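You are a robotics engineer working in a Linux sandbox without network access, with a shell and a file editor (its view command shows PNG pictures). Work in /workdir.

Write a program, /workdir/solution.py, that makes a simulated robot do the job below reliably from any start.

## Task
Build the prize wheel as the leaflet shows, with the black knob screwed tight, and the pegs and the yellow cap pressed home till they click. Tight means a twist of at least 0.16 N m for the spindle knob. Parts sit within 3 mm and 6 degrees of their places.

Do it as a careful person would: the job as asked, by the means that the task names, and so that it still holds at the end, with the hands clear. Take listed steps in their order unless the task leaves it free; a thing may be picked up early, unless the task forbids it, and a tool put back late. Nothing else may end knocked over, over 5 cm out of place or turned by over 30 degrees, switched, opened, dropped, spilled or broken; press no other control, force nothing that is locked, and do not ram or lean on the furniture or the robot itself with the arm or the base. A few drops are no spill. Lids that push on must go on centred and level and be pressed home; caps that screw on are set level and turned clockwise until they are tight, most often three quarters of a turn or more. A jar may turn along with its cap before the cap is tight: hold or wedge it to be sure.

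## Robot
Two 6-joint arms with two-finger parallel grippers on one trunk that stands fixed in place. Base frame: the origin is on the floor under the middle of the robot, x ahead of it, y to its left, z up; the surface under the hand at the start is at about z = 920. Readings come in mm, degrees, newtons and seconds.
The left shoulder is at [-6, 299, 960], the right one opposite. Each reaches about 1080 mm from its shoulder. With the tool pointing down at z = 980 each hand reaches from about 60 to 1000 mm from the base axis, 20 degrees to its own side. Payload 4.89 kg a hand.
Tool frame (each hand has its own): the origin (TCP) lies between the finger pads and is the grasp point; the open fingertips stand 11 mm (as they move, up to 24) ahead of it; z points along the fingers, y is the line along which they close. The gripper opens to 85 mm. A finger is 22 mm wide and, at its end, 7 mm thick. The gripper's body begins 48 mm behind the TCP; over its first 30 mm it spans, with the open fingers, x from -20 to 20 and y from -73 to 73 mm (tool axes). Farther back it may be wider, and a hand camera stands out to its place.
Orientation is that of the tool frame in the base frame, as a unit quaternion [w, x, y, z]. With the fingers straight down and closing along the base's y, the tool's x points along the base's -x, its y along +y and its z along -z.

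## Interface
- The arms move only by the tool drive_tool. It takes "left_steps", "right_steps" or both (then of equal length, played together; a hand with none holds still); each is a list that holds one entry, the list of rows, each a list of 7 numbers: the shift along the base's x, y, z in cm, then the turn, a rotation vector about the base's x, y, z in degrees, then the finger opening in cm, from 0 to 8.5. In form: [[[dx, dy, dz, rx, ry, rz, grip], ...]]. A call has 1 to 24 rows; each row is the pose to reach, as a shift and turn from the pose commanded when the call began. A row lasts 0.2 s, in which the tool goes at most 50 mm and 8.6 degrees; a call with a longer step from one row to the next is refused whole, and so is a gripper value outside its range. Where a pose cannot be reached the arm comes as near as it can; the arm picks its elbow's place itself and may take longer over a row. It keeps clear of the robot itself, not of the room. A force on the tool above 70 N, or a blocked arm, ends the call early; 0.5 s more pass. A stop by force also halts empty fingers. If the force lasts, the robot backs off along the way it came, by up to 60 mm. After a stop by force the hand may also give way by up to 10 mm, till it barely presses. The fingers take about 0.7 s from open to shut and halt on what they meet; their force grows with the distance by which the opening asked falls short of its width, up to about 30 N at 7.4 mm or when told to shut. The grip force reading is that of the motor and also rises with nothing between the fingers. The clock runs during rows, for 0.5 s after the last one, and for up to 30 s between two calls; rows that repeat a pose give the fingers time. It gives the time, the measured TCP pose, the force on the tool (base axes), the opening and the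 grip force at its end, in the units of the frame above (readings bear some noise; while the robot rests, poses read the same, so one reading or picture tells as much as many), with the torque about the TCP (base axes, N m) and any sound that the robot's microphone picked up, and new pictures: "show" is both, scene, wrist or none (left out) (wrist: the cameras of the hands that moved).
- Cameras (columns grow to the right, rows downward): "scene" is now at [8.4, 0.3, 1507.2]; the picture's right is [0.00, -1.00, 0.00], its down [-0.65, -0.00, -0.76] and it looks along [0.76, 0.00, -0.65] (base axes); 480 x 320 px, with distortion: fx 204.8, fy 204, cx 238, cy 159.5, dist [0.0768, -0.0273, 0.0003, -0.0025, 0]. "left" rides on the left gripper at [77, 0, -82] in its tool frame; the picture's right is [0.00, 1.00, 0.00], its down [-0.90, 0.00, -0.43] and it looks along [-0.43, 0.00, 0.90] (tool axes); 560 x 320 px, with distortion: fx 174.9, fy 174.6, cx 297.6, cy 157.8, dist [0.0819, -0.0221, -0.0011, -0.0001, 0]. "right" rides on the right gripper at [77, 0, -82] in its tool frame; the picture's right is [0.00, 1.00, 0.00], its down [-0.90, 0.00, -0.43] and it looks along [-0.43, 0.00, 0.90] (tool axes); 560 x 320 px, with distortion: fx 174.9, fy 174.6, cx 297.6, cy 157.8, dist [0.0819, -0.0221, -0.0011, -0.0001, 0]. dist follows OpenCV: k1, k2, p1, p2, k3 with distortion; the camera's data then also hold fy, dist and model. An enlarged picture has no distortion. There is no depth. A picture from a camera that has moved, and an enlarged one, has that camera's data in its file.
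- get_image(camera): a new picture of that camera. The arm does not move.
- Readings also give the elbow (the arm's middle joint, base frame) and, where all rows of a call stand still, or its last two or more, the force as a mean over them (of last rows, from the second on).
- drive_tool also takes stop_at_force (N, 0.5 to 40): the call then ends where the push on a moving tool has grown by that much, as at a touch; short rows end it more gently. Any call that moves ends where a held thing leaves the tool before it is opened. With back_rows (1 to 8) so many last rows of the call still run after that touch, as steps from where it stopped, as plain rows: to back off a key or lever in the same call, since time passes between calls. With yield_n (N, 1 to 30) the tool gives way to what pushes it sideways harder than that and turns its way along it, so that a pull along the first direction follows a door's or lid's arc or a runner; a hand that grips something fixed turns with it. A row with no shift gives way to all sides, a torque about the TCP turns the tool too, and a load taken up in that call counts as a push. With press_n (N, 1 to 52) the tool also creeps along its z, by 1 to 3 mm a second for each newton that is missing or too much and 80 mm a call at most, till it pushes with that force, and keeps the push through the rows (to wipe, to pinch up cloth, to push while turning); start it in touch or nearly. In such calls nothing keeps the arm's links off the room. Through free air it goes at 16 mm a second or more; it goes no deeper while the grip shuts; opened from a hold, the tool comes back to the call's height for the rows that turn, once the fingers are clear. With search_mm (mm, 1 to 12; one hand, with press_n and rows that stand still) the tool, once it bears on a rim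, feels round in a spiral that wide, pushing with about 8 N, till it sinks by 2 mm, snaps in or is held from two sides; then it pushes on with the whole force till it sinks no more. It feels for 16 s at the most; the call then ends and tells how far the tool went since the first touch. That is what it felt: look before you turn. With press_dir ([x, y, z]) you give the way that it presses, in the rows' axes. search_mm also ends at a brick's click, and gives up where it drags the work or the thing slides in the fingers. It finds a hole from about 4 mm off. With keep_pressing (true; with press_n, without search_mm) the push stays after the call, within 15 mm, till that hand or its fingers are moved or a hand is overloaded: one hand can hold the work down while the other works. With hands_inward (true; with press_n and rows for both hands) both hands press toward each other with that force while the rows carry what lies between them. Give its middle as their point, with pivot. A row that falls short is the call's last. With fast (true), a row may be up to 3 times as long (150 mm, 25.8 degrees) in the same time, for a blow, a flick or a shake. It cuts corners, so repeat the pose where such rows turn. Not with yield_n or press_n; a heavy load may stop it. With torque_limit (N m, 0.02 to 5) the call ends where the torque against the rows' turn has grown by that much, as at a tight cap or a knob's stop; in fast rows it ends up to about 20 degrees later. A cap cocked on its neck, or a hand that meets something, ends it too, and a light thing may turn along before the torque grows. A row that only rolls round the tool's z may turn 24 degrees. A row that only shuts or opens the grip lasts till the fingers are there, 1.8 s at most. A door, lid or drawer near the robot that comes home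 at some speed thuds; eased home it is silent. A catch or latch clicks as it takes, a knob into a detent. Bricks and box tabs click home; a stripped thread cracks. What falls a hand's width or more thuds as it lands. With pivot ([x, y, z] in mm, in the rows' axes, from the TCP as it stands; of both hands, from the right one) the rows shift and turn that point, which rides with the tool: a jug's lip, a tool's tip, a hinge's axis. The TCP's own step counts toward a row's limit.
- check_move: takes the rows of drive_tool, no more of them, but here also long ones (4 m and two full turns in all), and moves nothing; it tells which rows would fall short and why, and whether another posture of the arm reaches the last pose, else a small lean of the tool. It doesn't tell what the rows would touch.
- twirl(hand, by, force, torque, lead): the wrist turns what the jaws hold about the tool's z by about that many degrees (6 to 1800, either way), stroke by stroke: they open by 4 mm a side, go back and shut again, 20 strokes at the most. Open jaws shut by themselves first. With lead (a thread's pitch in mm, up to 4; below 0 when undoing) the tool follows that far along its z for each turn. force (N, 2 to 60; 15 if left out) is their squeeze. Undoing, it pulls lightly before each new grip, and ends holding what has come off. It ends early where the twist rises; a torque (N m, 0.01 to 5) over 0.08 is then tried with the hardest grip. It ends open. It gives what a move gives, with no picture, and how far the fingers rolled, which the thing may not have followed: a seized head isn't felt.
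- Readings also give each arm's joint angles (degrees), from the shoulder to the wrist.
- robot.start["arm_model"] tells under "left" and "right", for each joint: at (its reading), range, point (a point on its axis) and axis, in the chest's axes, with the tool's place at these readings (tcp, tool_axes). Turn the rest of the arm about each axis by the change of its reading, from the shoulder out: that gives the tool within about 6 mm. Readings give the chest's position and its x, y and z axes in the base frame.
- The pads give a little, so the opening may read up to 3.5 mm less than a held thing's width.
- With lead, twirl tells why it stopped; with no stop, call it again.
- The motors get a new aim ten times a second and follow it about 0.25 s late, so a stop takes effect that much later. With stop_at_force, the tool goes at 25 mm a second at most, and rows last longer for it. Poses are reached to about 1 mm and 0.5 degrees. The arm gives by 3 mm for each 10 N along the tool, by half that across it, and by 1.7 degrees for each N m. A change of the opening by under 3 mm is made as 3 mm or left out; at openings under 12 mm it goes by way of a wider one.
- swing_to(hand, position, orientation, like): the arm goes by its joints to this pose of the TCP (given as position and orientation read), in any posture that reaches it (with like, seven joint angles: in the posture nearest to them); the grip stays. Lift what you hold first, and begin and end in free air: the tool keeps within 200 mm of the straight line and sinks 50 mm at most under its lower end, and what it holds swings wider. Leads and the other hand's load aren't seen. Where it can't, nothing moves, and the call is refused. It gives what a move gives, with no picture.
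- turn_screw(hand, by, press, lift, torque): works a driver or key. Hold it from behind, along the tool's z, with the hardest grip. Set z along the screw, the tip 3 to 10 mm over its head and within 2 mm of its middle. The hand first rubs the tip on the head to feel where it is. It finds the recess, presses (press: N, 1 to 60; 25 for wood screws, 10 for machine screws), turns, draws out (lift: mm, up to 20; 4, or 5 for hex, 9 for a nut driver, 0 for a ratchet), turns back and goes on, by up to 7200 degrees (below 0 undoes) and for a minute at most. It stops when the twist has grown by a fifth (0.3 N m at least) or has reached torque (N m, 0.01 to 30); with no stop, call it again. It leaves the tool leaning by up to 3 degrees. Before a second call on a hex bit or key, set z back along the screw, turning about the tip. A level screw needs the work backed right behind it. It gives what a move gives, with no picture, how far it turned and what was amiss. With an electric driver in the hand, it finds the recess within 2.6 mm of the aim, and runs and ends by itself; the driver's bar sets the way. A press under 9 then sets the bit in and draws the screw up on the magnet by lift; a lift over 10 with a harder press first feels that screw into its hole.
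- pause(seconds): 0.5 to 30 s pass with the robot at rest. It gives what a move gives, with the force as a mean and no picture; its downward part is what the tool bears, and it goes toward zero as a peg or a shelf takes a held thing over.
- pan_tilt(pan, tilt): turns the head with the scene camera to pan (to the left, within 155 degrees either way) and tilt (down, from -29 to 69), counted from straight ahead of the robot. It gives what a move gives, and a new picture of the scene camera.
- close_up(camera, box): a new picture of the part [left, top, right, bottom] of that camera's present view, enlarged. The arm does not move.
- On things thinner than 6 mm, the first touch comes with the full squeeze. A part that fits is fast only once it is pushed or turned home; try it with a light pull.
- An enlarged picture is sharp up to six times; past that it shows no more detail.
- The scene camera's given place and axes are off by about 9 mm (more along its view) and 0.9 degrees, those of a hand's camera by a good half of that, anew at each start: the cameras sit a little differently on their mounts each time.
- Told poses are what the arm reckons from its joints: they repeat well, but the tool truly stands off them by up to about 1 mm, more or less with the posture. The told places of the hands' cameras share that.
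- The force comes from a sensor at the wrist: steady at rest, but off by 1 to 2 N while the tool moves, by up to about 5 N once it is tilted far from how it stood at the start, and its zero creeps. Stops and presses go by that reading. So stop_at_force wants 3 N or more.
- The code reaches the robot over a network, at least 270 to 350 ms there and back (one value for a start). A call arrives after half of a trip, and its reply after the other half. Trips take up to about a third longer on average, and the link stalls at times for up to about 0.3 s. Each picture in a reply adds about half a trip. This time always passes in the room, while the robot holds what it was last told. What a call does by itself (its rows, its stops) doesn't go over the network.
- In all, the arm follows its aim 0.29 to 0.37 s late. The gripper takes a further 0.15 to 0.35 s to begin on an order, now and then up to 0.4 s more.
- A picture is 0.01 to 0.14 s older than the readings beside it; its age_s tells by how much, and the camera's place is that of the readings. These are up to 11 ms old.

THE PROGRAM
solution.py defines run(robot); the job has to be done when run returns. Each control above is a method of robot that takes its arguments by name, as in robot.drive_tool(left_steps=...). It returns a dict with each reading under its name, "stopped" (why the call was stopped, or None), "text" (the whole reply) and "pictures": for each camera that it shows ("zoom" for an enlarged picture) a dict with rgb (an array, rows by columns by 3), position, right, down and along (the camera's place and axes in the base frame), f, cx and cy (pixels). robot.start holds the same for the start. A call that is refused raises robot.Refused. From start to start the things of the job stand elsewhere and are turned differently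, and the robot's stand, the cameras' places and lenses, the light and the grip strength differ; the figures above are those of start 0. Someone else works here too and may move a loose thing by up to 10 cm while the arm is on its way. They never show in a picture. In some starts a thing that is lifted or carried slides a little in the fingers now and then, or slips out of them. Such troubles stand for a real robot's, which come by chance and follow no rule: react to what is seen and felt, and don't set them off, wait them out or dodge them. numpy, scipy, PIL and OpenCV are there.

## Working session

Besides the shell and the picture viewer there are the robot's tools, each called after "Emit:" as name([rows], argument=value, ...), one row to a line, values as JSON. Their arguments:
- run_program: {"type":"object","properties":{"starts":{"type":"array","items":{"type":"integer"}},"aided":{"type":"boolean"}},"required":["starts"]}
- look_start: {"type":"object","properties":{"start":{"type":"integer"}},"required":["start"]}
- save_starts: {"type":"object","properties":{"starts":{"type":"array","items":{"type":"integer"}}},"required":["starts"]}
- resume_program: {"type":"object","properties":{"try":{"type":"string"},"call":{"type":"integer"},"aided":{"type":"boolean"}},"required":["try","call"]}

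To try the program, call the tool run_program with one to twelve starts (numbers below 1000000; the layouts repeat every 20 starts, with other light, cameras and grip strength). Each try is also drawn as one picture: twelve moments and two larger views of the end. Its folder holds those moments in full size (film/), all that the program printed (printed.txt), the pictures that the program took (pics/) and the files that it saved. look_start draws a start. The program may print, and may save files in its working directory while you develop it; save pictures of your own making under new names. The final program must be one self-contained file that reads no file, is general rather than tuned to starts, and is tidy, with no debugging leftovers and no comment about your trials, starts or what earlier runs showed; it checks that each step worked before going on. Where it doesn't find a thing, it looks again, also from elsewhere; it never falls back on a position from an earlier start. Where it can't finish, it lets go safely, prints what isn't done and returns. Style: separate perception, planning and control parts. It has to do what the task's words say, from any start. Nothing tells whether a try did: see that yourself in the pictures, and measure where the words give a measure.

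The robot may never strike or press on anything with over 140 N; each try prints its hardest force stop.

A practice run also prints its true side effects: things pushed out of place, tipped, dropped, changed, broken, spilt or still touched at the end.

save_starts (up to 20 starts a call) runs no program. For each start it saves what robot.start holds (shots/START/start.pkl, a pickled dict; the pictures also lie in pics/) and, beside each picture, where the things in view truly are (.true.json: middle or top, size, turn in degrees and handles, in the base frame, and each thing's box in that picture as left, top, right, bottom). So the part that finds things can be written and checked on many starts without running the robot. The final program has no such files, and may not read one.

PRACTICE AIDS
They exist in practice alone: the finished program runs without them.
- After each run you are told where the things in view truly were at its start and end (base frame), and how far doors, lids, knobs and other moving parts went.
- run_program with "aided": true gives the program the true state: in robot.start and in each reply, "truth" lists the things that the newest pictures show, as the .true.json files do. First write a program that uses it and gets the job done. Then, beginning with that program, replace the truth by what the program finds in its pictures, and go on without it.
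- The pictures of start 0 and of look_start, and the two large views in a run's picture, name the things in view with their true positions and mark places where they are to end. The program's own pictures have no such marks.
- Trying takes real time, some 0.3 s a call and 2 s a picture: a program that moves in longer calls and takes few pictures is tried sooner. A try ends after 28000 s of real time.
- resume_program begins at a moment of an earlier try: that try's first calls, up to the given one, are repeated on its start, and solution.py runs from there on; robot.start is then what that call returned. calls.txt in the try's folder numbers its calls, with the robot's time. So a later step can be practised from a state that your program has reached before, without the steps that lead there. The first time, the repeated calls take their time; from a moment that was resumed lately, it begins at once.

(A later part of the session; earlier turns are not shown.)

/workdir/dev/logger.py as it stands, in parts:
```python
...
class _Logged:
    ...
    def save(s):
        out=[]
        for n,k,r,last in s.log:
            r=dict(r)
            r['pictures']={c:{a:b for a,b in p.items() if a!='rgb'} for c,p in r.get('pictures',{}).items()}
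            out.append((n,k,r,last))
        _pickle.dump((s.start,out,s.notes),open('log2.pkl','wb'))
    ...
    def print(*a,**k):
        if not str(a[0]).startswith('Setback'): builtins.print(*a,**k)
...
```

Emit:
run_program(starts=[210,211,212,213,214,215,216,217,218,219])

```text
start 210: the program ran to its end; ended at 607 s after 302 calls; force stops 0; side effects: none; picture: runs/031_start210/film.png
truly, at the start (base frame, mm): brass bearing middle [878.0, 122.0, 950.0], turned -90.0 degrees; painted wheel middle [708.0, 157.0, 954.0], turned -90.0 degrees; hub plate middle [878.0, 202.0, 952.0], turned -90.0 degrees; pointer post middle [858.0, -208.0, 980.0], turned -90.0 degrees; pointer arrow middle [854.0, -288.0, 953.0], turned -90.0 degrees; wheel peg middle [643.0, -208.0, 956.0], turned -90.0 degrees; wheel peg middle [643.0, -258.0, 956.0], turned -90.0 degrees; wheel peg middle [643.0, -308.0, 956.0], turned -90.0 degrees; wheel peg middle [698.0, -208.0, 956.0], turned -90.0 degrees; wheel peg middle [698.0, -258.0, 956.0], turned -90.0 degrees; wheel peg middle [698.0, -308.0, 956.0], turned -90.0 degrees; spindle knob middle [773.0, -213.0, 951.0], turned -90.0 degrees; pointer cap middle [773.0, -293.0, 948.0], turned -90.0 degrees; dinner bun middle [890.0, -445.0, 942.0]; dinner bun middle [891.0, -541.0, 944.0]
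truly, at the end (base frame, mm): brass bearing middle [693.0, -48.0, 962.0], turned -98.0 degrees; painted wheel middle [693.0, -48.0, 986.0], turned -91.0 degrees; hub plate middle [693.0, -48.0, 1004.0], turned -126.0 degrees; pointer post middle [795.0, -48.0, 992.0], turned -90.0 degrees; pointer arrow middle [775.0, -48.0, 1016.0], turned -90.0 degrees; wheel peg middle [694.0, 20.0, 989.0], turned -61.0 degrees; wheel peg middle [633.0, -80.0, 989.0], turned -76.0 degrees; wheel peg middle [751.0, -83.0, 989.0], turned -75.0 degrees; wheel peg middle [752.0, -15.0, 989.0], turned -69.0 degrees; wheel peg middle [635.0, -12.0, 989.0], turned -76.0 degrees; wheel peg middle [691.0, -115.0, 989.0], turned -91.0 degrees; spindle knob middle [693.0, -48.0, 1021.0], turned -69.0 degrees; pointer cap middle [794.0, -48.0, 1031.0], turned -90.0 degrees; wooden spoon middle [655.0, 593.0, 926.0], turned 86.0 degrees; pie plate middle [760.0, 620.0, 932.0], turned 90.0 degrees; measuring cup middle [739.0, 380.0, 950.0], turned 110.0 degrees
The knob is tight, at 0.29 N m.
The prize wheel is built.

start 211: the program ran to its end; ended at 695 s after 311 calls; force stops 0; side effects: none; picture: runs/031_start211/film.png
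truly, at the start (base frame, mm): brass bearing middle [778.0, 322.0, 950.0], turned -90.0 degrees; painted wheel middle [608.0, 357.0, 954.0], turned -90.0 degrees; hub plate middle [778.0, 402.0, 952.0], turned -90.0 degrees; pointer post middle [758.0, -8.0, 980.0], turned -90.0 degrees; pointer arrow middle [754.0, -88.0, 953.0], turned -90.0 degrees; wheel peg middle [543.0, -8.0, 956.0], turned -90.0 degrees; wheel peg middle [543.0, -58.0, 956.0], turned -90.0 degrees; wheel peg middle [543.0, -108.0, 956.0], turned -90.0 degrees; wheel peg middle [598.0, -8.0, 956.0], turned -90.0 degrees; wheel peg middle [598.0, -58.0, 956.0], turned -90.0 degrees; wheel peg middle [598.0, -108.0, 956.0], turned -90.0 degrees; spindle knob middle [673.0, -13.0, 951.0], turned -90.0 degrees; pointer cap middle [673.0, -93.0, 948.0], turned -90.0 degrees; dinner bun middle [790.0, -245.0, 942.0]; dinner bun middle [791.0, -341.0, 944.0]; wheel plinth middle [622.0, 152.0, 980.0], turned -90.0 degrees
truly, at the end (base frame, mm): brass bearing middle [593.0, 152.0, 962.0], turned -101.0 degrees; painted wheel middle [593.0, 152.0, 986.0], turned -89.0 degrees; hub plate middle [593.0, 152.0, 1004.0], turned -119.0 degrees; pointer arrow middle [675.0, 152.0, 1016.0], turned -90.0 degrees; wheel peg middle [592.0, 220.0, 989.0], turned -58.0 degrees; wheel peg middle [534.0, 117.0, 989.0], turned -73.0 degrees; wheel peg middle [652.0, 119.0, 989.0], turned -55.0 degrees; wheel peg middle [651.0, 187.0, 989.0], turned -75.0 degrees; wheel peg middle [533.0, 185.0, 990.0], turned -74.0 degrees; wheel peg middle [594.0, 84.0, 989.0], turned -59.0 degrees; spindle knob middle [593.0, 152.0, 1021.0], turned -72.0 degrees; pointer cap middle [694.0, 152.0, 1031.0], turned -60.0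 degrees; measuring cup middle [639.0, 580.0, 950.0], turned 110.0 degrees; wooden spoon middle [555.0, 793.0, 926.0], turned 86.0 degrees; pie plate middle [660.0, 820.0, 932.0], turned 90.0 degrees; soup bowl middle [795.0, 560.0, 947.0], turned 90.0 degrees
The knob is tight, at 0.27 N m.
Setback: the peg has slipped out of the fingers.
The prize wheel is built.

start 212: the program ran to its end; ended at 635 s after 298 calls; force stops 0; side effects: none; picture: runs/031_start212/film.png
truly, at the start (base frame, mm): brass bearing middle [878.0, 222.0, 950.0], turned -90.0 degrees; painted wheel middle [708.0, 257.0, 954.0], turned -90.0 degrees; hub plate middle [878.0, 302.0, 952.0], turned -90.0 degrees; pointer post middle [858.0, -108.0, 980.0], turned -90.0 degrees; pointer arrow middle [854.0, -188.0, 953.0], turned -90.0 degrees; wheel peg middle [643.0, -108.0, 956.0], turned -90.0 degrees; wheel peg middle [643.0, -158.0, 956.0], turned -90.0 degrees; wheel peg middle [643.0, -208.0, 956.0], turned -90.0 degrees; wheel peg middle [698.0, -108.0, 956.0], turned -90.0 degrees; wheel peg middle [698.0, -158.0, 956.0], turned -90.0 degrees; wheel peg middle [698.0, -208.0, 956.0], turned -90.0 degrees; spindle knob middle [773.0, -113.0, 951.0], turned -90.0 degrees; pointer cap middle [773.0, -193.0, 948.0], turned -90.0 degrees; wheel plinth middle [722.0, 52.0, 980.0], turned -90.0 degrees; prize wheel board middle [768.0, 52.0, 939.0], turned -90.0 degrees; measuring cup middle [739.0, 480.0, 950.0], turned 110.0 degrees
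truly, at the end (base frame, mm): brass bearing middle [693.0, 52.0, 962.0], turned -106.0 degrees; painted wheel middle [693.0, 52.0, 986.0], turned -90.0 degrees; hub plate middle [693.0, 52.0, 1004.0], turned -114.0 degrees; pointer post middle [795.0, 52.0, 992.0], turned -90.0 degrees; pointer arrow middle [776.0, 52.0, 1016.0], turned -90.0 degrees; wheel peg middle [693.0, 120.0, 989.0], turned -60.0 degrees; wheel peg middle [634.0, 19.0, 989.0], turned -75.0 degrees; wheel peg middle [751.0, 18.0, 989.0], turned -87.0 degrees; wheel peg middle [752.0, 86.0, 989.0], turned -67.0 degrees; wheel peg middle [634.0, 87.0, 989.0], turned -91.0 degrees; wheel peg middle [692.0, -16.0, 989.0], turned -91.0 degrees; spindle knob middle [693.0, 52.0, 1021.0], turned -66.0 degrees; pointer cap middle [795.0, 52.0, 1031.0], turned -90.0 degrees; wooden spoon middle [655.0, 693.0, 926.0], turned 86.0 degrees; measuring cup middle [739.0, 480.0, 950.0], turned 110.0 degrees; pie plate middle [760.0, 720.0, 932.0], turned 90.0 degrees
The knob is tight, at 0.28 N m.
The prize wheel is built.

start 213: the program ran to its end; ended at 620 s after 295 calls; force stops 0; side effects: none; picture: runs/031_start213/film.png
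truly, at the start (base frame, mm): brass bearing middle [878.0, 222.0, 950.0], turned -90.0 degrees; painted wheel middle [708.0, 257.0, 954.0], turned -90.0 degrees; hub plate middle [878.0, 302.0, 952.0], turned -90.0 degrees; pointer post middle [858.0, -108.0, 980.0], turned -90.0 degrees; pointer arrow middle [854.0, -188.0, 953.0], turned -90.0 degrees; wheel peg middle [643.0, -108.0, 956.0], turned -90.0 degrees; wheel peg middle [643.0, -158.0, 956.0], turned -90.0 degrees; wheel peg middle [643.0, -208.0, 956.0], turned -90.0 degrees; wheel peg middle [698.0, -108.0, 956.0], turned -90.0 degrees; wheel peg middle [698.0, -158.0, 956.0], turned -90.0 degrees; wheel peg middle [698.0, -208.0, 956.0], turned -90.0 degrees; spindle knob middle [773.0, -113.0, 951.0], turned -90.0 degrees; pointer cap middle [773.0, -193.0, 948.0], turned -90.0 degrees
truly, at the end (base frame, mm): brass bearing middle [693.0, 52.0, 962.0], turned -106.0 degrees; painted wheel middle [693.0, 52.0, 986.0], turned -90.0 degrees; hub plate middle [693.0, 52.0, 1004.0], turned -113.0 degrees; pointer post middle [795.0, 52.0, 992.0], turned -90.0 degrees; pointer arrow middle [776.0, 53.0, 1016.0], turned -90.0 degrees; wheel peg middle [693.0, 120.0, 989.0], turned -60.0 degrees; wheel peg middle [752.0, 19.0, 989.0], turned -90.0 degrees; wheel peg middle [751.0, 86.0, 989.0], turned -67.0 degrees; wheel peg middle [693.0, -15.0, 989.0], turned -90.0 degrees; spindle knob middle [693.0, 52.0, 1021.0], turned -66.0 degrees; pointer cap middle [795.0, 52.0, 1031.0], turned -60.0 degrees; wooden spoon middle [655.0, 693.0, 926.0], turned 86.0 degrees; measuring cup middle [739.0, 480.0, 950.0], turned 110.0 degrees; pie plate middle [760.0, 720.0, 932.0], turned 90.0 degrees
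The knob is tight, at 0.27 N m.
The prize wheel is built.

start 214: the program ran to its end; ended at 582 s after 282 calls; force stops 0; side effects: none; picture: runs/031_start214/film.png
truly, at the start (base frame, mm): brass bearing middle [828.0, 322.0, 950.0], turned -90.0 degrees; painted wheel middle [658.0, 357.0, 954.0], turned -90.0 degrees; hub plate middle [828.0, 402.0, 952.0], turned -90.0 degrees; pointer post middle [808.0, -8.0, 980.0], turned -90.0 degrees; pointer arrow middle [804.0, -88.0, 953.0], turned -90.0 degrees; wheel peg middle [593.0, -8.0, 956.0], turned -90.0 degrees; wheel peg middle [593.0, -58.0, 956.0], turned -90.0 degrees; wheel peg middle [593.0, -108.0, 956.0], turned -90.0 degrees; wheel peg middle [648.0, -8.0, 956.0], turned -90.0 degrees; wheel peg middle [648.0, -58.0, 956.0], turned -90.0 degrees; wheel peg middle [648.0, -108.0, 956.0], turned -90.0 degrees; spindle knob middle [723.0, -13.0, 951.0], turned -90.0 degrees; pointer cap middle [723.0, -93.0, 948.0], turned -90.0 degrees; wheel plinth middle [672.0, 152.0, 980.0], turned -90.0 degrees; prize wheel board middle [718.0, 152.0, 939.0], turned -90.0 degrees
truly, at the end (base frame, mm): brass bearing middle [643.0, 152.0, 962.0], turned -105.0 degrees; painted wheel middle [643.0, 152.0, 986.0], turned -89.0 degrees; hub plate middle [643.0, 152.0, 1004.0], turned -119.0 degrees; pointer arrow middle [726.0, 153.0, 1016.0], turned -90.0 degrees; wheel peg middle [642.0, 220.0, 989.0], turned -58.0 degrees; wheel peg middle [584.0, 118.0, 989.0], turned -73.0 degrees; wheel peg middle [702.0, 119.0, 989.0], turned -75.0 degrees; wheel peg middle [701.0, 187.0, 989.0], turned -74.0 degrees; wheel peg middle [584.0, 186.0, 989.0], turned -72.0 degrees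; wheel peg middle [644.0, 85.0, 989.0], turned -58.0 degrees; spindle knob middle [643.0, 152.0, 1021.0], turned -68.0 degrees; pointer cap middle [745.0, 152.0, 1031.0], turned -66.0 degrees; measuring cup middle [689.0, 580.0, 950.0], turned 110.0 degrees; wooden spoon middle [605.0, 793.0, 926.0], turned 86.0 degrees; pie plate middle [710.0, 820.0, 932.0], turned 90.0 degrees; soup bowl middle [845.0, 560.0, 947.0], turned 90.0 degrees
The knob is tight, at 0.26 N m.
The prize wheel is built.

start 215: the program ran to its end; ended at 646 s after 304 calls; force stops 0; side effects: none; picture: runs/031_start215/film.png
truly, at the start (base frame, mm): brass bearing middle [878.0, 272.0, 950.0], turned -90.0 degrees; painted wheel middle [708.0, 307.0, 954.0], turned -90.0 degrees; hub plate middle [878.0, 352.0, 952.0], turned -90.0 degrees; pointer post middle [858.0, -58.0, 980.0], turned -90.0 degrees; pointer arrow middle [854.0, -138.0, 953.0], turned -90.0 degrees; wheel peg middle [643.0, -58.0, 956.0], turned -90.0 degrees; wheel peg middle [643.0, -108.0, 956.0], turned -90.0 degrees; wheel peg middle [643.0, -158.0, 956.0], turned -90.0 degrees; wheel peg middle [698.0, -58.0, 956.0], turned -90.0 degrees; wheel peg middle [698.0, -108.0, 956.0], turned -90.0 degrees; wheel peg middle [698.0, -158.0, 956.0], turned -90.0 degrees; spindle knob middle [773.0, -63.0, 951.0], turned -90.0 degrees; pointer cap middle [773.0, -143.0, 948.0], turned -90.0 degrees; wheel plinth middle [722.0, 102.0, 980.0], turned -90.0 degrees; prize wheel board middle [768.0, 102.0, 939.0], turned -90.0 degrees; measuring cup middle [739.0, 530.0, 950.0], turned 110.0 degrees
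truly, at the end (base frame, mm): brass bearing middle [693.0, 102.0, 962.0], turned -105.0 degrees; painted wheel middle [693.0, 102.0, 986.0], turned -90.0 degrees; hub plate middle [693.0, 102.0, 1004.0], turned -105.0 degrees; pointer post middle [794.0, 102.0, 992.0], turned -90.0 degrees; pointer arrow middle [775.0, 103.0, 1016.0], turned -91.0 degrees; wheel peg middle [692.0, 170.0, 989.0], turned -60.0 degrees; wheel peg middle [634.0, 68.0, 989.0], turned -73.0 degrees; wheel peg middle [752.0, 69.0, 989.0], turned -91.0 degrees; wheel peg middle [751.0, 137.0, 989.0], turned -75.0 degrees; wheel peg middle [633.0, 136.0, 990.0], turned -73.0 degrees; wheel peg middle [693.0, 35.0, 989.0], turned -61.0 degrees; spindle knob middle [693.0, 102.0, 1021.0], turned -67.0 degrees; pointer cap middle [794.0, 102.0, 1031.0], turned -82.0 degrees; measuring cup middle [739.0, 530.0, 950.0], turned 110.0 degrees; wooden spoon middle [655.0, 743.0, 926.0], turned 86.0 degrees; pie plate middle [760.0, 770.0, 932.0], turned 90.0 degrees
The knob is tight, at 0.29 N m.
The prize wheel is built.

start 216: the program ran to its end; ended at 610 s after 303 calls; force stops 0; side effects: none; picture: runs/031_start216/film.png
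truly, at the start (base frame, mm): brass bearing middle [778.0, 222.0, 950.0], turned -90.0 degrees; painted wheel middle [608.0, 257.0, 954.0], turned -90.0 degrees; hub plate middle [778.0, 302.0, 952.0], turned -90.0 degrees; pointer post middle [758.0, -108.0, 980.0], turned -90.0 degrees; pointer arrow middle [754.0, -188.0, 953.0], turned -90.0 degrees; wheel peg middle [543.0, -108.0, 956.0], turned -90.0 degrees; wheel peg middle [543.0, -158.0, 956.0], turned -90.0 degrees; wheel peg middle [543.0, -208.0, 956.0], turned -90.0 degrees; wheel peg middle [598.0, -108.0, 956.0], turned -90.0 degrees; wheel peg middle [598.0, -158.0, 956.0], turned -90.0 degrees; wheel peg middle [598.0, -208.0, 956.0], turned -90.0 degrees; spindle knob middle [673.0, -113.0, 951.0], turned -90.0 degrees; pointer cap middle [673.0, -193.0, 948.0], turned -90.0 degrees; wheel plinth middle [622.0, 52.0, 980.0], turned -90.0 degrees
truly, at the end (base frame, mm): brass bearing middle [593.0, 52.0, 962.0], turned -105.0 degrees; painted wheel middle [593.0, 52.0, 986.0], turned -90.0 degrees; hub plate middle [593.0, 52.0, 1004.0], turned -115.0 degrees; pointer arrow middle [676.0, 52.0, 1016.0], turned -90.0 degrees; wheel peg middle [593.0, 120.0, 989.0], turned -62.0 degrees; wheel peg middle [534.0, 86.0, 989.0], turned -61.0 degrees; wheel peg middle [652.0, 18.0, 990.0], turned -89.0 degrees; wheel peg middle [652.0, 86.0, 990.0], turned -64.0 degrees; wheel peg middle [593.0, -16.0, 989.0], turned -56.0 degrees; wheel peg middle [534.0, 18.0, 989.0], turned -74.0 degrees; spindle knob middle [593.0, 52.0, 1021.0], turned -74.0 degrees; pointer cap middle [695.0, 52.0, 1031.0], turned -105.0 degrees; measuring cup middle [639.0, 480.0, 950.0], turned 110.0 degrees; wooden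 spoon middle [555.0, 693.0, 926.0], turned 86.0 degrees; pie plate middle [660.0, 720.0, 932.0], turned 90.0 degrees; soup bowl middle [795.0, 460.0, 947.0], turned 90.0 degrees
The knob is tight, at 0.28 N m.
Setback: the arrow has slipped out of the fingers.
The prize wheel is built.

start 217: the program ran to its end; ended at 722 s after 312 calls; force stops 0; side effects: none; picture: runs/031_start217/film.png
truly, at the start (base frame, mm): brass bearing middle [828.0, 272.0, 950.0], turned -90.0 degrees; painted wheel middle [658.0, 307.0, 954.0], turned -90.0 degrees; hub plate middle [828.0, 352.0, 952.0], turned -90.0 degrees; pointer post middle [808.0, -58.0, 980.0], turned -90.0 degrees; pointer arrow middle [804.0, -138.0, 953.0], turned -90.0 degrees; wheel peg middle [593.0, -58.0, 956.0], turned -90.0 degrees; wheel peg middle [593.0, -108.0, 956.0], turned -90.0 degrees; wheel peg middle [593.0, -158.0, 956.0], turned -90.0 degrees; wheel peg middle [648.0, -58.0, 956.0], turned -90.0 degrees; wheel peg middle [648.0, -108.0, 956.0], turned -90.0 degrees; wheel peg middle [648.0, -158.0, 956.0], turned -90.0 degrees; spindle knob middle [723.0, -63.0, 951.0], turned -90.0 degrees; pointer cap middle [723.0, -143.0, 948.0], turned -90.0 degrees; wheel plinth middle [672.0, 102.0, 980.0], turned -90.0 degrees; prize wheel board middle [718.0, 102.0, 939.0], turned -90.0 degrees
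truly, at the end (base frame, mm): brass bearing middle [643.0, 102.0, 962.0], turned -106.0 degrees; painted wheel middle [643.0, 102.0, 986.0], turned -90.0 degrees; hub plate middle [643.0, 102.0, 1004.0], turned -105.0 degrees; pointer post middle [745.0, 102.0, 992.0], turned -90.0 degrees; pointer arrow middle [726.0, 102.0, 1016.0], turned -90.0 degrees; wheel peg middle [643.0, 170.0, 989.0], turned -93.0 degrees; wheel peg middle [584.0, 68.0, 989.0], turned -74.0 degrees; wheel peg middle [702.0, 68.0, 990.0], turned -60.0 degrees; wheel peg middle [702.0, 136.0, 989.0], turned -75.0 degrees; wheel peg middle [584.0, 136.0, 989.0], turned -75.0 degrees; wheel peg middle [643.0, 34.0, 989.0], turned -104.0 degrees; spindle knob middle [643.0, 102.0, 1021.0], turned -73.0 degrees; pointer cap middle [745.0, 102.0, 1031.0], turned -75.0 degrees; measuring cup middle [689.0, 530.0, 950.0], turned 110.0 degrees; wooden spoon middle [605.0, 743.0, 926.0], turned 86.0 degrees; pie plate middle [710.0, 770.0, 932.0], turned 90.0 degrees
The knob is tight, at 0.27 N m.
Setback: the peg has slipped out of the fingers.
The prize wheel is built.

start 218: the program ran to its end; ended at 599 s after 289 calls; force stops 0; side effects: none; picture: runs/031_start218/film.png
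truly, at the start (base frame, mm): brass bearing middle [778.0, 322.0, 950.0], turned -90.0 degrees; painted wheel middle [608.0, 357.0, 954.0], turned -90.0 degrees; hub plate middle [778.0, 402.0, 952.0], turned -90.0 degrees; pointer post middle [758.0, -8.0, 980.0], turned -90.0 degrees; pointer arrow middle [754.0, -88.0, 953.0], turned -90.0 degrees; wheel peg middle [543.0, -8.0, 956.0], turned -90.0 degrees; wheel peg middle [543.0, -58.0, 956.0], turned -90.0 degrees; wheel peg middle [543.0, -108.0, 956.0], turned -90.0 degrees; wheel peg middle [598.0, -8.0, 956.0], turned -90.0 degrees; wheel peg middle [598.0, -58.0, 956.0], turned -90.0 degrees; wheel peg middle [598.0, -108.0, 956.0], turned -90.0 degrees; spindle knob middle [673.0, -13.0, 951.0], turned -90.0 degrees; pointer cap middle [673.0, -93.0, 948.0], turned -90.0 degrees; wheel plinth middle [622.0, 152.0, 980.0], turned -90.0 degrees; prize wheel board middle [668.0, 152.0, 939.0], turned -90.0 degrees
truly, at the end (base frame, mm): brass bearing middle [593.0, 152.0, 962.0], turned -105.0 degrees; painted wheel middle [592.0, 152.0, 986.0], turned -90.0 degrees; hub plate middle [592.0, 152.0, 1004.0], turned -120.0 degrees; pointer arrow middle [674.0, 152.0, 1016.0], turned -90.0 degrees; wheel peg middle [592.0, 220.0, 990.0], turned -60.0 degrees; wheel peg middle [534.0, 118.0, 989.0], turned -74.0 degrees; wheel peg middle [651.0, 119.0, 989.0], turned -75.0 degrees; wheel peg middle [651.0, 187.0, 989.0], turned -75.0 degrees; wheel peg middle [533.0, 186.0, 990.0], turned -75.0 degrees; wheel peg middle [593.0, 84.0, 989.0], turned -60.0 degrees; spindle knob middle [593.0, 152.0, 1021.0], turned -84.0 degrees; pointer cap middle [693.0, 152.0, 1031.0], turned -61.0 degrees; measuring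 cup middle [639.0, 580.0, 950.0], turned 110.0 degrees; wooden spoon middle [555.0, 793.0, 926.0], turned 86.0 degrees; pie plate middle [660.0, 820.0, 932.0], turned 90.0 degrees; soup bowl middle [795.0, 560.0, 947.0], turned 90.0 degrees
The knob is tight, at 0.29 N m.
The prize wheel is built.

start 219: the program ran to its end; ended at 915 s after 414 calls; force stops 0; side effects: none; picture: runs/031_start219/film.png
truly, at the start (base frame, mm): brass bearing middle [778.0, 222.0, 950.0], turned -90.0 degrees; painted wheel middle [608.0, 257.0, 954.0], turned -90.0 degrees; hub plate middle [778.0, 302.0, 952.0], turned -90.0 degrees; pointer post middle [758.0, -108.0, 980.0], turned -90.0 degrees; pointer arrow middle [754.0, -188.0, 953.0], turned -90.0 degrees; wheel peg middle [543.0, -108.0, 956.0], turned -90.0 degrees; wheel peg middle [543.0, -158.0, 956.0], turned -90.0 degrees; wheel peg middle [543.0, -208.0, 956.0], turned -90.0 degrees; wheel peg middle [598.0, -108.0, 956.0], turned -90.0 degrees; wheel peg middle [598.0, -158.0, 956.0], turned -90.0 degrees; wheel peg middle [598.0, -208.0, 956.0], turned -90.0 degrees; spindle knob middle [673.0, -113.0, 951.0], turned -90.0 degrees; pointer cap middle [673.0, -193.0, 948.0], turned -90.0 degrees; wheel plinth middle [622.0, 52.0, 980.0], turned -90.0 degrees
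truly, at the end (base frame, mm): brass bearing middle [593.0, 52.0, 962.0], turned -106.0 degrees; painted wheel middle [593.0, 52.0, 986.0], turned -89.0 degrees; hub plate middle [593.0, 52.0, 1004.0], turned -112.0 degrees; pointer post middle [694.0, 52.0, 992.0], turned -90.0 degrees; pointer arrow middle [675.0, 52.0, 1016.0], turned -90.0 degrees; wheel peg middle [592.0, 120.0, 989.0], turned -59.0 degrees; wheel peg middle [534.0, 17.0, 989.0], turned -59.0 degrees; wheel peg middle [652.0, 19.0, 989.0], turned -87.0 degrees; wheel peg middle [651.0, 87.0, 989.0], turned -68.0 degrees; wheel peg middle [533.0, 85.0, 989.0], turned -87.0 degrees; wheel peg middle [593.0, -16.0, 989.0], turned -58.0 degrees; spindle knob middle [593.0, 52.0, 1021.0], turned -87.0 degrees; pointer cap middle [694.0, 52.0, 1031.0], turned -105.0 degrees; measuring cup middle [639.0, 480.0, 950.0], turned 110.0 degrees; wooden spoon middle [555.0, 693.0, 926.0], turned 86.0 degrees; pie plate middle [660.0, 720.0, 932.0], turned 90.0 degrees
Setback: the wheel won't go in.
The knob is tight, at 0.30 N m.
Setback: the peg has slipped out of the fingers.
Setback: the arrow has slipped out of the fingers.
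The prize wheel is built.
```

```bash
cd /workdir; md5sum solution.py runs/031_start21*/solution.py | cut -c1-32 | sort | uniq -c; python - <<'E'
from PIL import Image, ImageDraw
import glob
out=Image.new('RGB',(4*392,3*224))
for i,s in enumerate(range(210,220)):
    f=sorted(glob.glob(f'runs/031_start{s}/pics/*.png'))[-1]
    im=Image.open(f).convert('RGB').resize((392,224),Image.LANCZOS); ImageDraw.Draw(im).text((4,4),str(s),fill=(0,0,0))
    out.paste(im,(i%4*392,i//4*224))
for j,s in enumerate((213,219)):
    f=sorted(glob.glob(f'runs/031_start{s}/film/*.png'))[-1]
    im=Image.open(f).convert('RGB'); w,h=im.size
    im=im.crop((int(w*.38),int(h*.36),int(w*.62),int(h*.57))).resize((392,224),Image.LANCZOS); ImageDraw.Draw(im).text((4,4),f'{s} end',fill=(255,255,255))
    out.paste(im,((2+j)*392,2*224))
out.save('a.png')
fs=sorted(glob.glob('runs/031_start219/pics/*.png')); print(len(fs),[f.split('/')[-1] for f in fs[12:28]])
E
```

```text
     11 de5c89f0ca6cd5aa5f0e15856ca70bf8
92 ['028_zoom.png', '031_zoom.png', '034_zoom.png', '037_zoom.png', '040_zoom.png', '042_zoom.png', '046_zoom.png', '049_zoom.png', '052_zoom.png', '053_zoom.png', '061_zoom.png', '068_zoom.png', '071_zoom.png', '072_zoom.png', '079_zoom.png', '101_zoom.png']
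```

View /workdir/a.png

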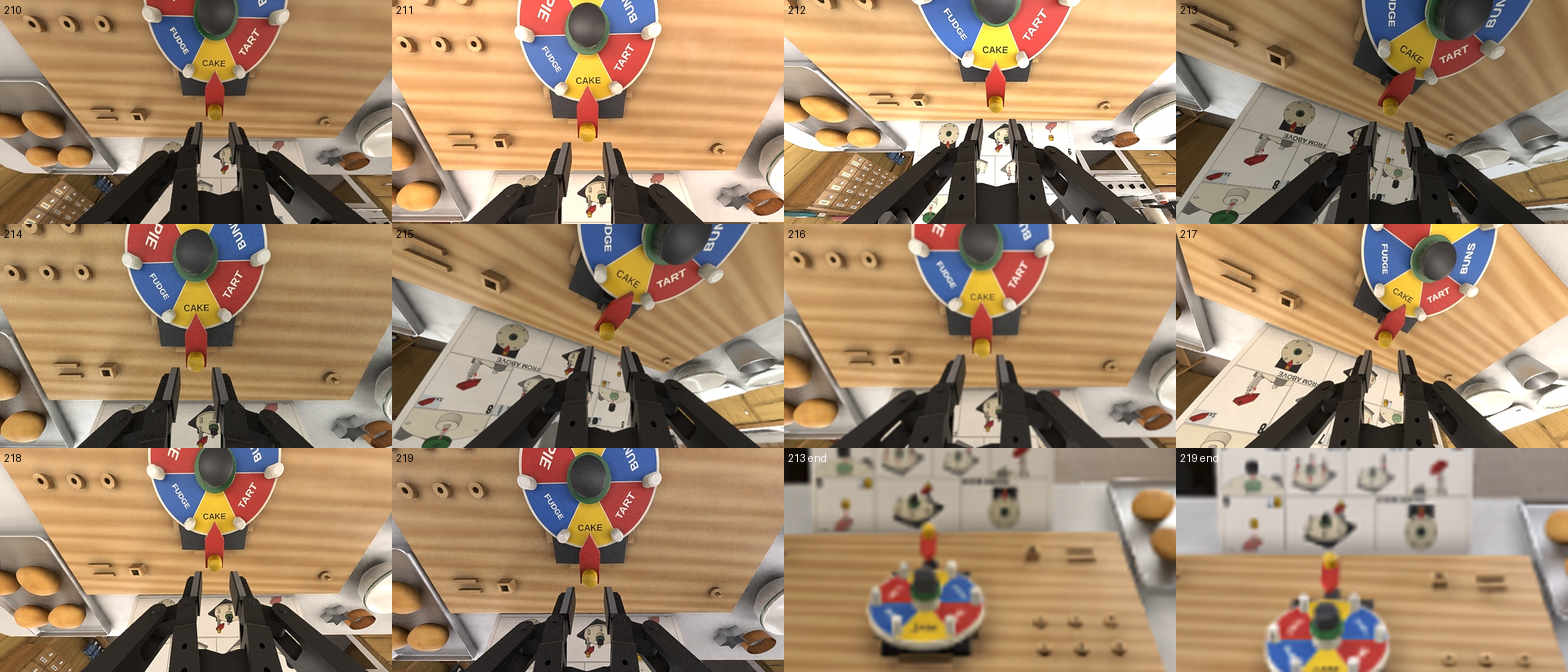

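```bash
cd /workdir; python - <<'E'
from PIL import Image, ImageDraw
import glob
out=Image.new('RGB',(4*392,3*224))
fs=sorted(glob.glob('runs/031_start213/pics/*.png'))
names=[f.split('/')[-1] for f in fs]
print(names[-30:])
sel=[fs[i] for i in (-25,-21,-17,-13,-9,-5)]+['runs/031_start219/pics/%s_zoom.png'%n for n in('053','061','068','072','079','101')]
for i,f in enumerate(sel):
    im=Image.open(f).convert('RGB').resize((392,224),Image.LANCZOS); ImageDraw.Draw(im).text((4,4),f[14:17]+' '+f.split('/')[-1][:3],fill=(255,0,255))
    out.paste(im,(i%4*392,i//4*224))
out.save('a.png')
E
sed -n 53,125p runs/031_start219/calls.txt | awk '{printf "%s:%s%s ",$1,$2,($4=="close_up"?"P":"")}'
```

```text
['201_zoom.png', '203_zoom.png', '204_zoom.png', '211_zoom.png', '222_zoom.png', '224_zoom.png', '225_zoom.png', '232_zoom.png', '244_zoom.png', '246_zoom.png', '247_zoom.png', '253_zoom.png', '265_zoom.png', '267_zoom.png', '268_zoom.png', '275_zoom.png', '284_zoom.png', '287_zoom.png', '289_zoom.png', '290_zoom.png', '296_zoom.png', '305_zoom.png', '307_zoom.png', '308_zoom.png', '314_zoom.png', '321_zoom.png', '323_zoom.png', '324_zoom.png', '330_zoom.png', '340_zoom.png']
53:129.6P 54:130.3P 55:131.8 56:133.6 57:135.9 58:137.9 59:141.5 60:141.9P 61:143.7 62:145.5 63:147.0 64:148.8 65:154.2 66:155.7 67:157.5 68:163.1 69:164.6 70:166.4 71:171.9 72:173.4 73:175.2 74:180.4 75:183.8 76:185.1 77:185.4P 78:187.1 79:188.9 80:190.5 81:192.3 82:198.1 83:199.6 84:201.4 85:206.5 86:207.9 87:209.8 88:215.7 89:217.2 90:219.0 91:224.3 92:225.6 93:229.0 94:230.2 95:230.6P 96:232.3 97:234.3 98:235.8 99:237.6 100:243.3 101:244.8 102:246.6 103:253.2 104:254.7 105:256.5 106:263.3 107:264.8 108:266.6 109:272.1 110:275.6 111:275.9P 112:280.1 113:282.4 114:283.9 115:286.1 116:290.3 117:290.6P 118:292.1P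 119:294.4 120:296.2 121:298.1 122:300.1 123:303.7 124:304.1P 125:305.9 
```

View /workdir/a.png

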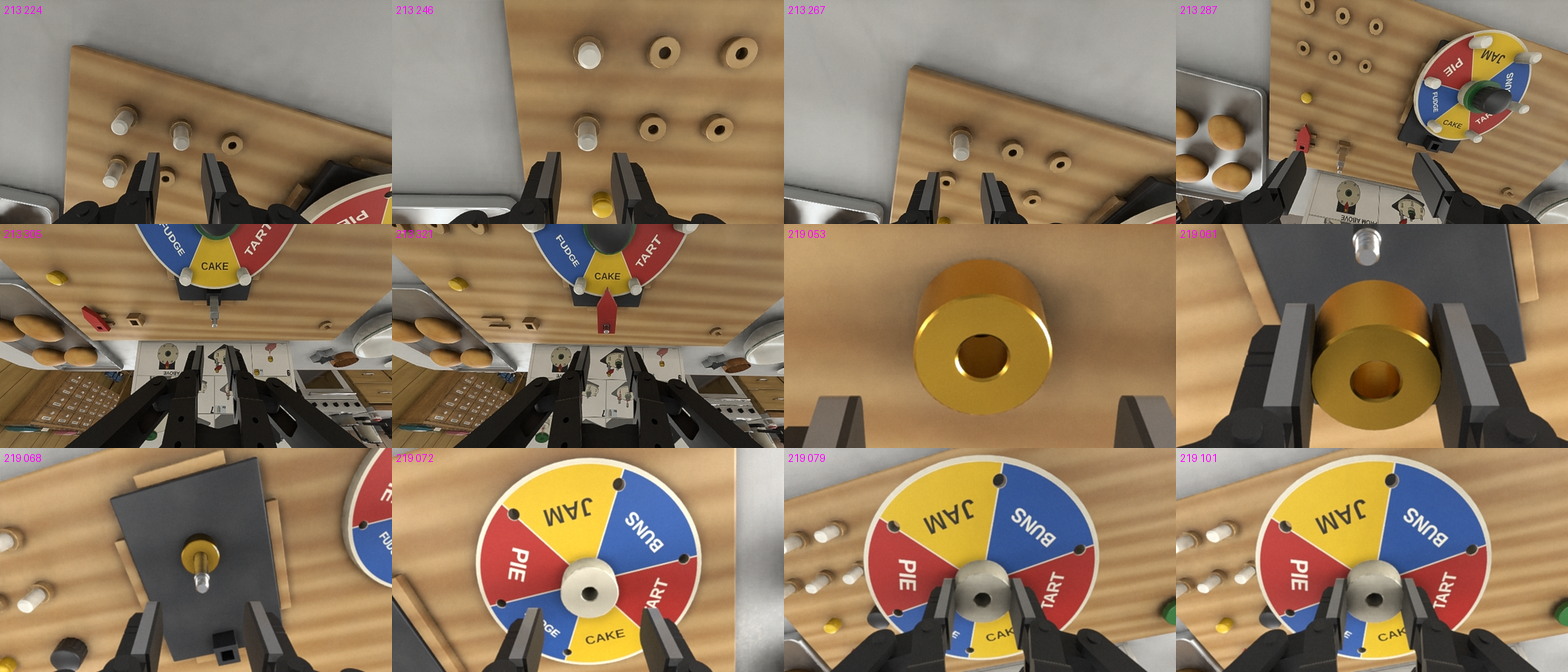

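```bash
cd /workdir; cp solution.py dev/final_v031.py; cat > solution.py <<'E'
def run(robot):
    r=robot.start
    print(r['text'][:900])
    r=robot.drive_tool(left_steps=[[[0,0,0,0,0,0,0]]],show='both')
    for t in r['truth']:
        if t['name'] in('painted wheel','wheel plinth','brass bearing'): print({k:v for k,v in t.items() if k not in('box','handles')})
E
```

```text
(no output)
```

Emit:
resume_program(try="031_start219", call=65, aided=true)

```text
start 219: the program ran to its end; ended at 156 s after 1 calls; force stops 0; side effects: wheel disc is still touched; picture: runs/032_start219/film.png
truly, at the start (base frame, mm): brass bearing middle [778.0, 222.0, 950.0], turned -90.0 degrees; painted wheel middle [608.0, 257.0, 954.0], turned -90.0 degrees; hub plate middle [778.0, 302.0, 952.0], turned -90.0 degrees; pointer post middle [758.0, -108.0, 980.0], turned -90.0 degrees; pointer arrow middle [754.0, -188.0, 953.0], turned -90.0 degrees; wheel peg middle [543.0, -108.0, 956.0], turned -90.0 degrees; wheel peg middle [543.0, -158.0, 956.0], turned -90.0 degrees; wheel peg middle [543.0, -208.0, 956.0], turned -90.0 degrees; wheel peg middle [598.0, -108.0, 956.0], turned -90.0 degrees; wheel peg middle [598.0, -158.0, 956.0], turned -90.0 degrees; wheel peg middle [598.0, -208.0, 956.0], turned -90.0 degrees; spindle knob middle [673.0, -113.0, 951.0], turned -90.0 degrees; pointer cap middle [673.0, -193.0, 948.0], turned -90.0 degrees; wheel plinth middle [622.0, 52.0, 980.0], turned -90.0 degrees
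truly, at the end (base frame, mm): painted wheel middle [593.0, 53.0, 986.0], turned -83.0 degrees; hub plate middle [778.0, 302.0, 952.0], turned -90.0 degrees; pointer post middle [758.0, -108.0, 980.0], turned -90.0 degrees; pointer arrow middle [754.0, -188.0, 953.0], turned -90.0 degrees; wheel peg middle [543.0, -108.0, 956.0], turned -90.0 degrees; wheel peg middle [543.0, -158.0, 956.0], turned -90.0 degrees; wheel peg middle [543.0, -208.0, 956.0], turned -90.0 degrees; wheel peg middle [598.0, -108.0, 956.0], turned -90.0 degrees; wheel peg middle [598.0, -158.0, 956.0], turned -90.0 degrees; wheel peg middle [598.0, -208.0, 956.0], turned -90.0 degrees; spindle knob middle [673.0, -113.0, 951.0], turned -90.0 degrees; pointer cap middle [673.0, -193.0, 948.0], turned -90.0 degrees; wheel plinth middle [622.0, 52.0, 980.0], turned -90.0 degrees; prize wheel board middle [668.0, 52.0, 939.0], turned -90.0 degrees; prize wheel leaflet middle [950.0, 40.0, 1053.0], turned -90.0 degrees; dinner bun middle [791.0, -440.0, 944.0]
t: 154.2
left_position: [593.3, 52.8, 1012.6]
left_orientation: [0.001, 0.132, 0.991, 0.0]
left_contact_force: [-0.3, -0.5, 0.4]
left_mean force: [-0.56, -0.26, 4.25]
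left_moment: [0.07, -0.05, 0.02]
left_grip_width: 35.1
left_grip_force: 33.0
left_joint angles: [22.6, 21.3, 0.0, 83.7, 105.1, 90.0, 7.5]
left_elbow: [200.0, 353.8, 1355.7]
right_position: [444.9, -570.1, 1120.0]
right_orientation: [0.001, 0.0, 1.0, -0.001]
right_contact_force: [1.0, 0.1, -0.5]
right_mean force: [0.74, -0.11, -0.37]
right_moment: [-0.01, 0.14, -0.02]
right_grip_width: 85.3
right_grip_force: 0.1
right_joint angles: [-40.2, -13.8, 0.0, 105.4, 91.7, 90.0, -40.2]
right_elbow: [-13.2, -348.8, 1373.0]
left joints allow a turn about the tool's z of: [180.0, -160.0]
the left tool went since the first touch: [1.3, -0.4, -37.1]
chest position: [-0.1, -0.0, 960.0]
chest axes: [[1.0, 0.0, 0.0], [0.0, 1.0, 0.0], [0.0, 0
{'name': 'brass bearing', 'centre': [593.0, 52.0, 962.0], 'size': [30.0, 30.0, 20.0], 'yaw': -105.0, 'tilt': 0, 'foot_top_z': [952.0, 972.0]}
{'name': 'painted wheel', 'centre': [593.0, 53.0, 986.0], 'size': [160.0, 160.0, 28.0], 'yaw': -83.0, 'tilt': 0, 'foot_top_z': [972.0, 1000.0]}
{'name': 'wheel plinth', 'centre': [622.0, 52.0, 980.0], 'size': [120.0, 178.0, 81.0], 'yaw': -90.0, 'tilt': 0, 'foot_top_z': [940.0, 1021.0]}
```

```bash
cd /workdir; cp dev/final_v031.py solution.py; md5sum solution.py
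```

```text
de5c89f0ca6cd5aa5f0e15856ca70bf8  solution.py
```

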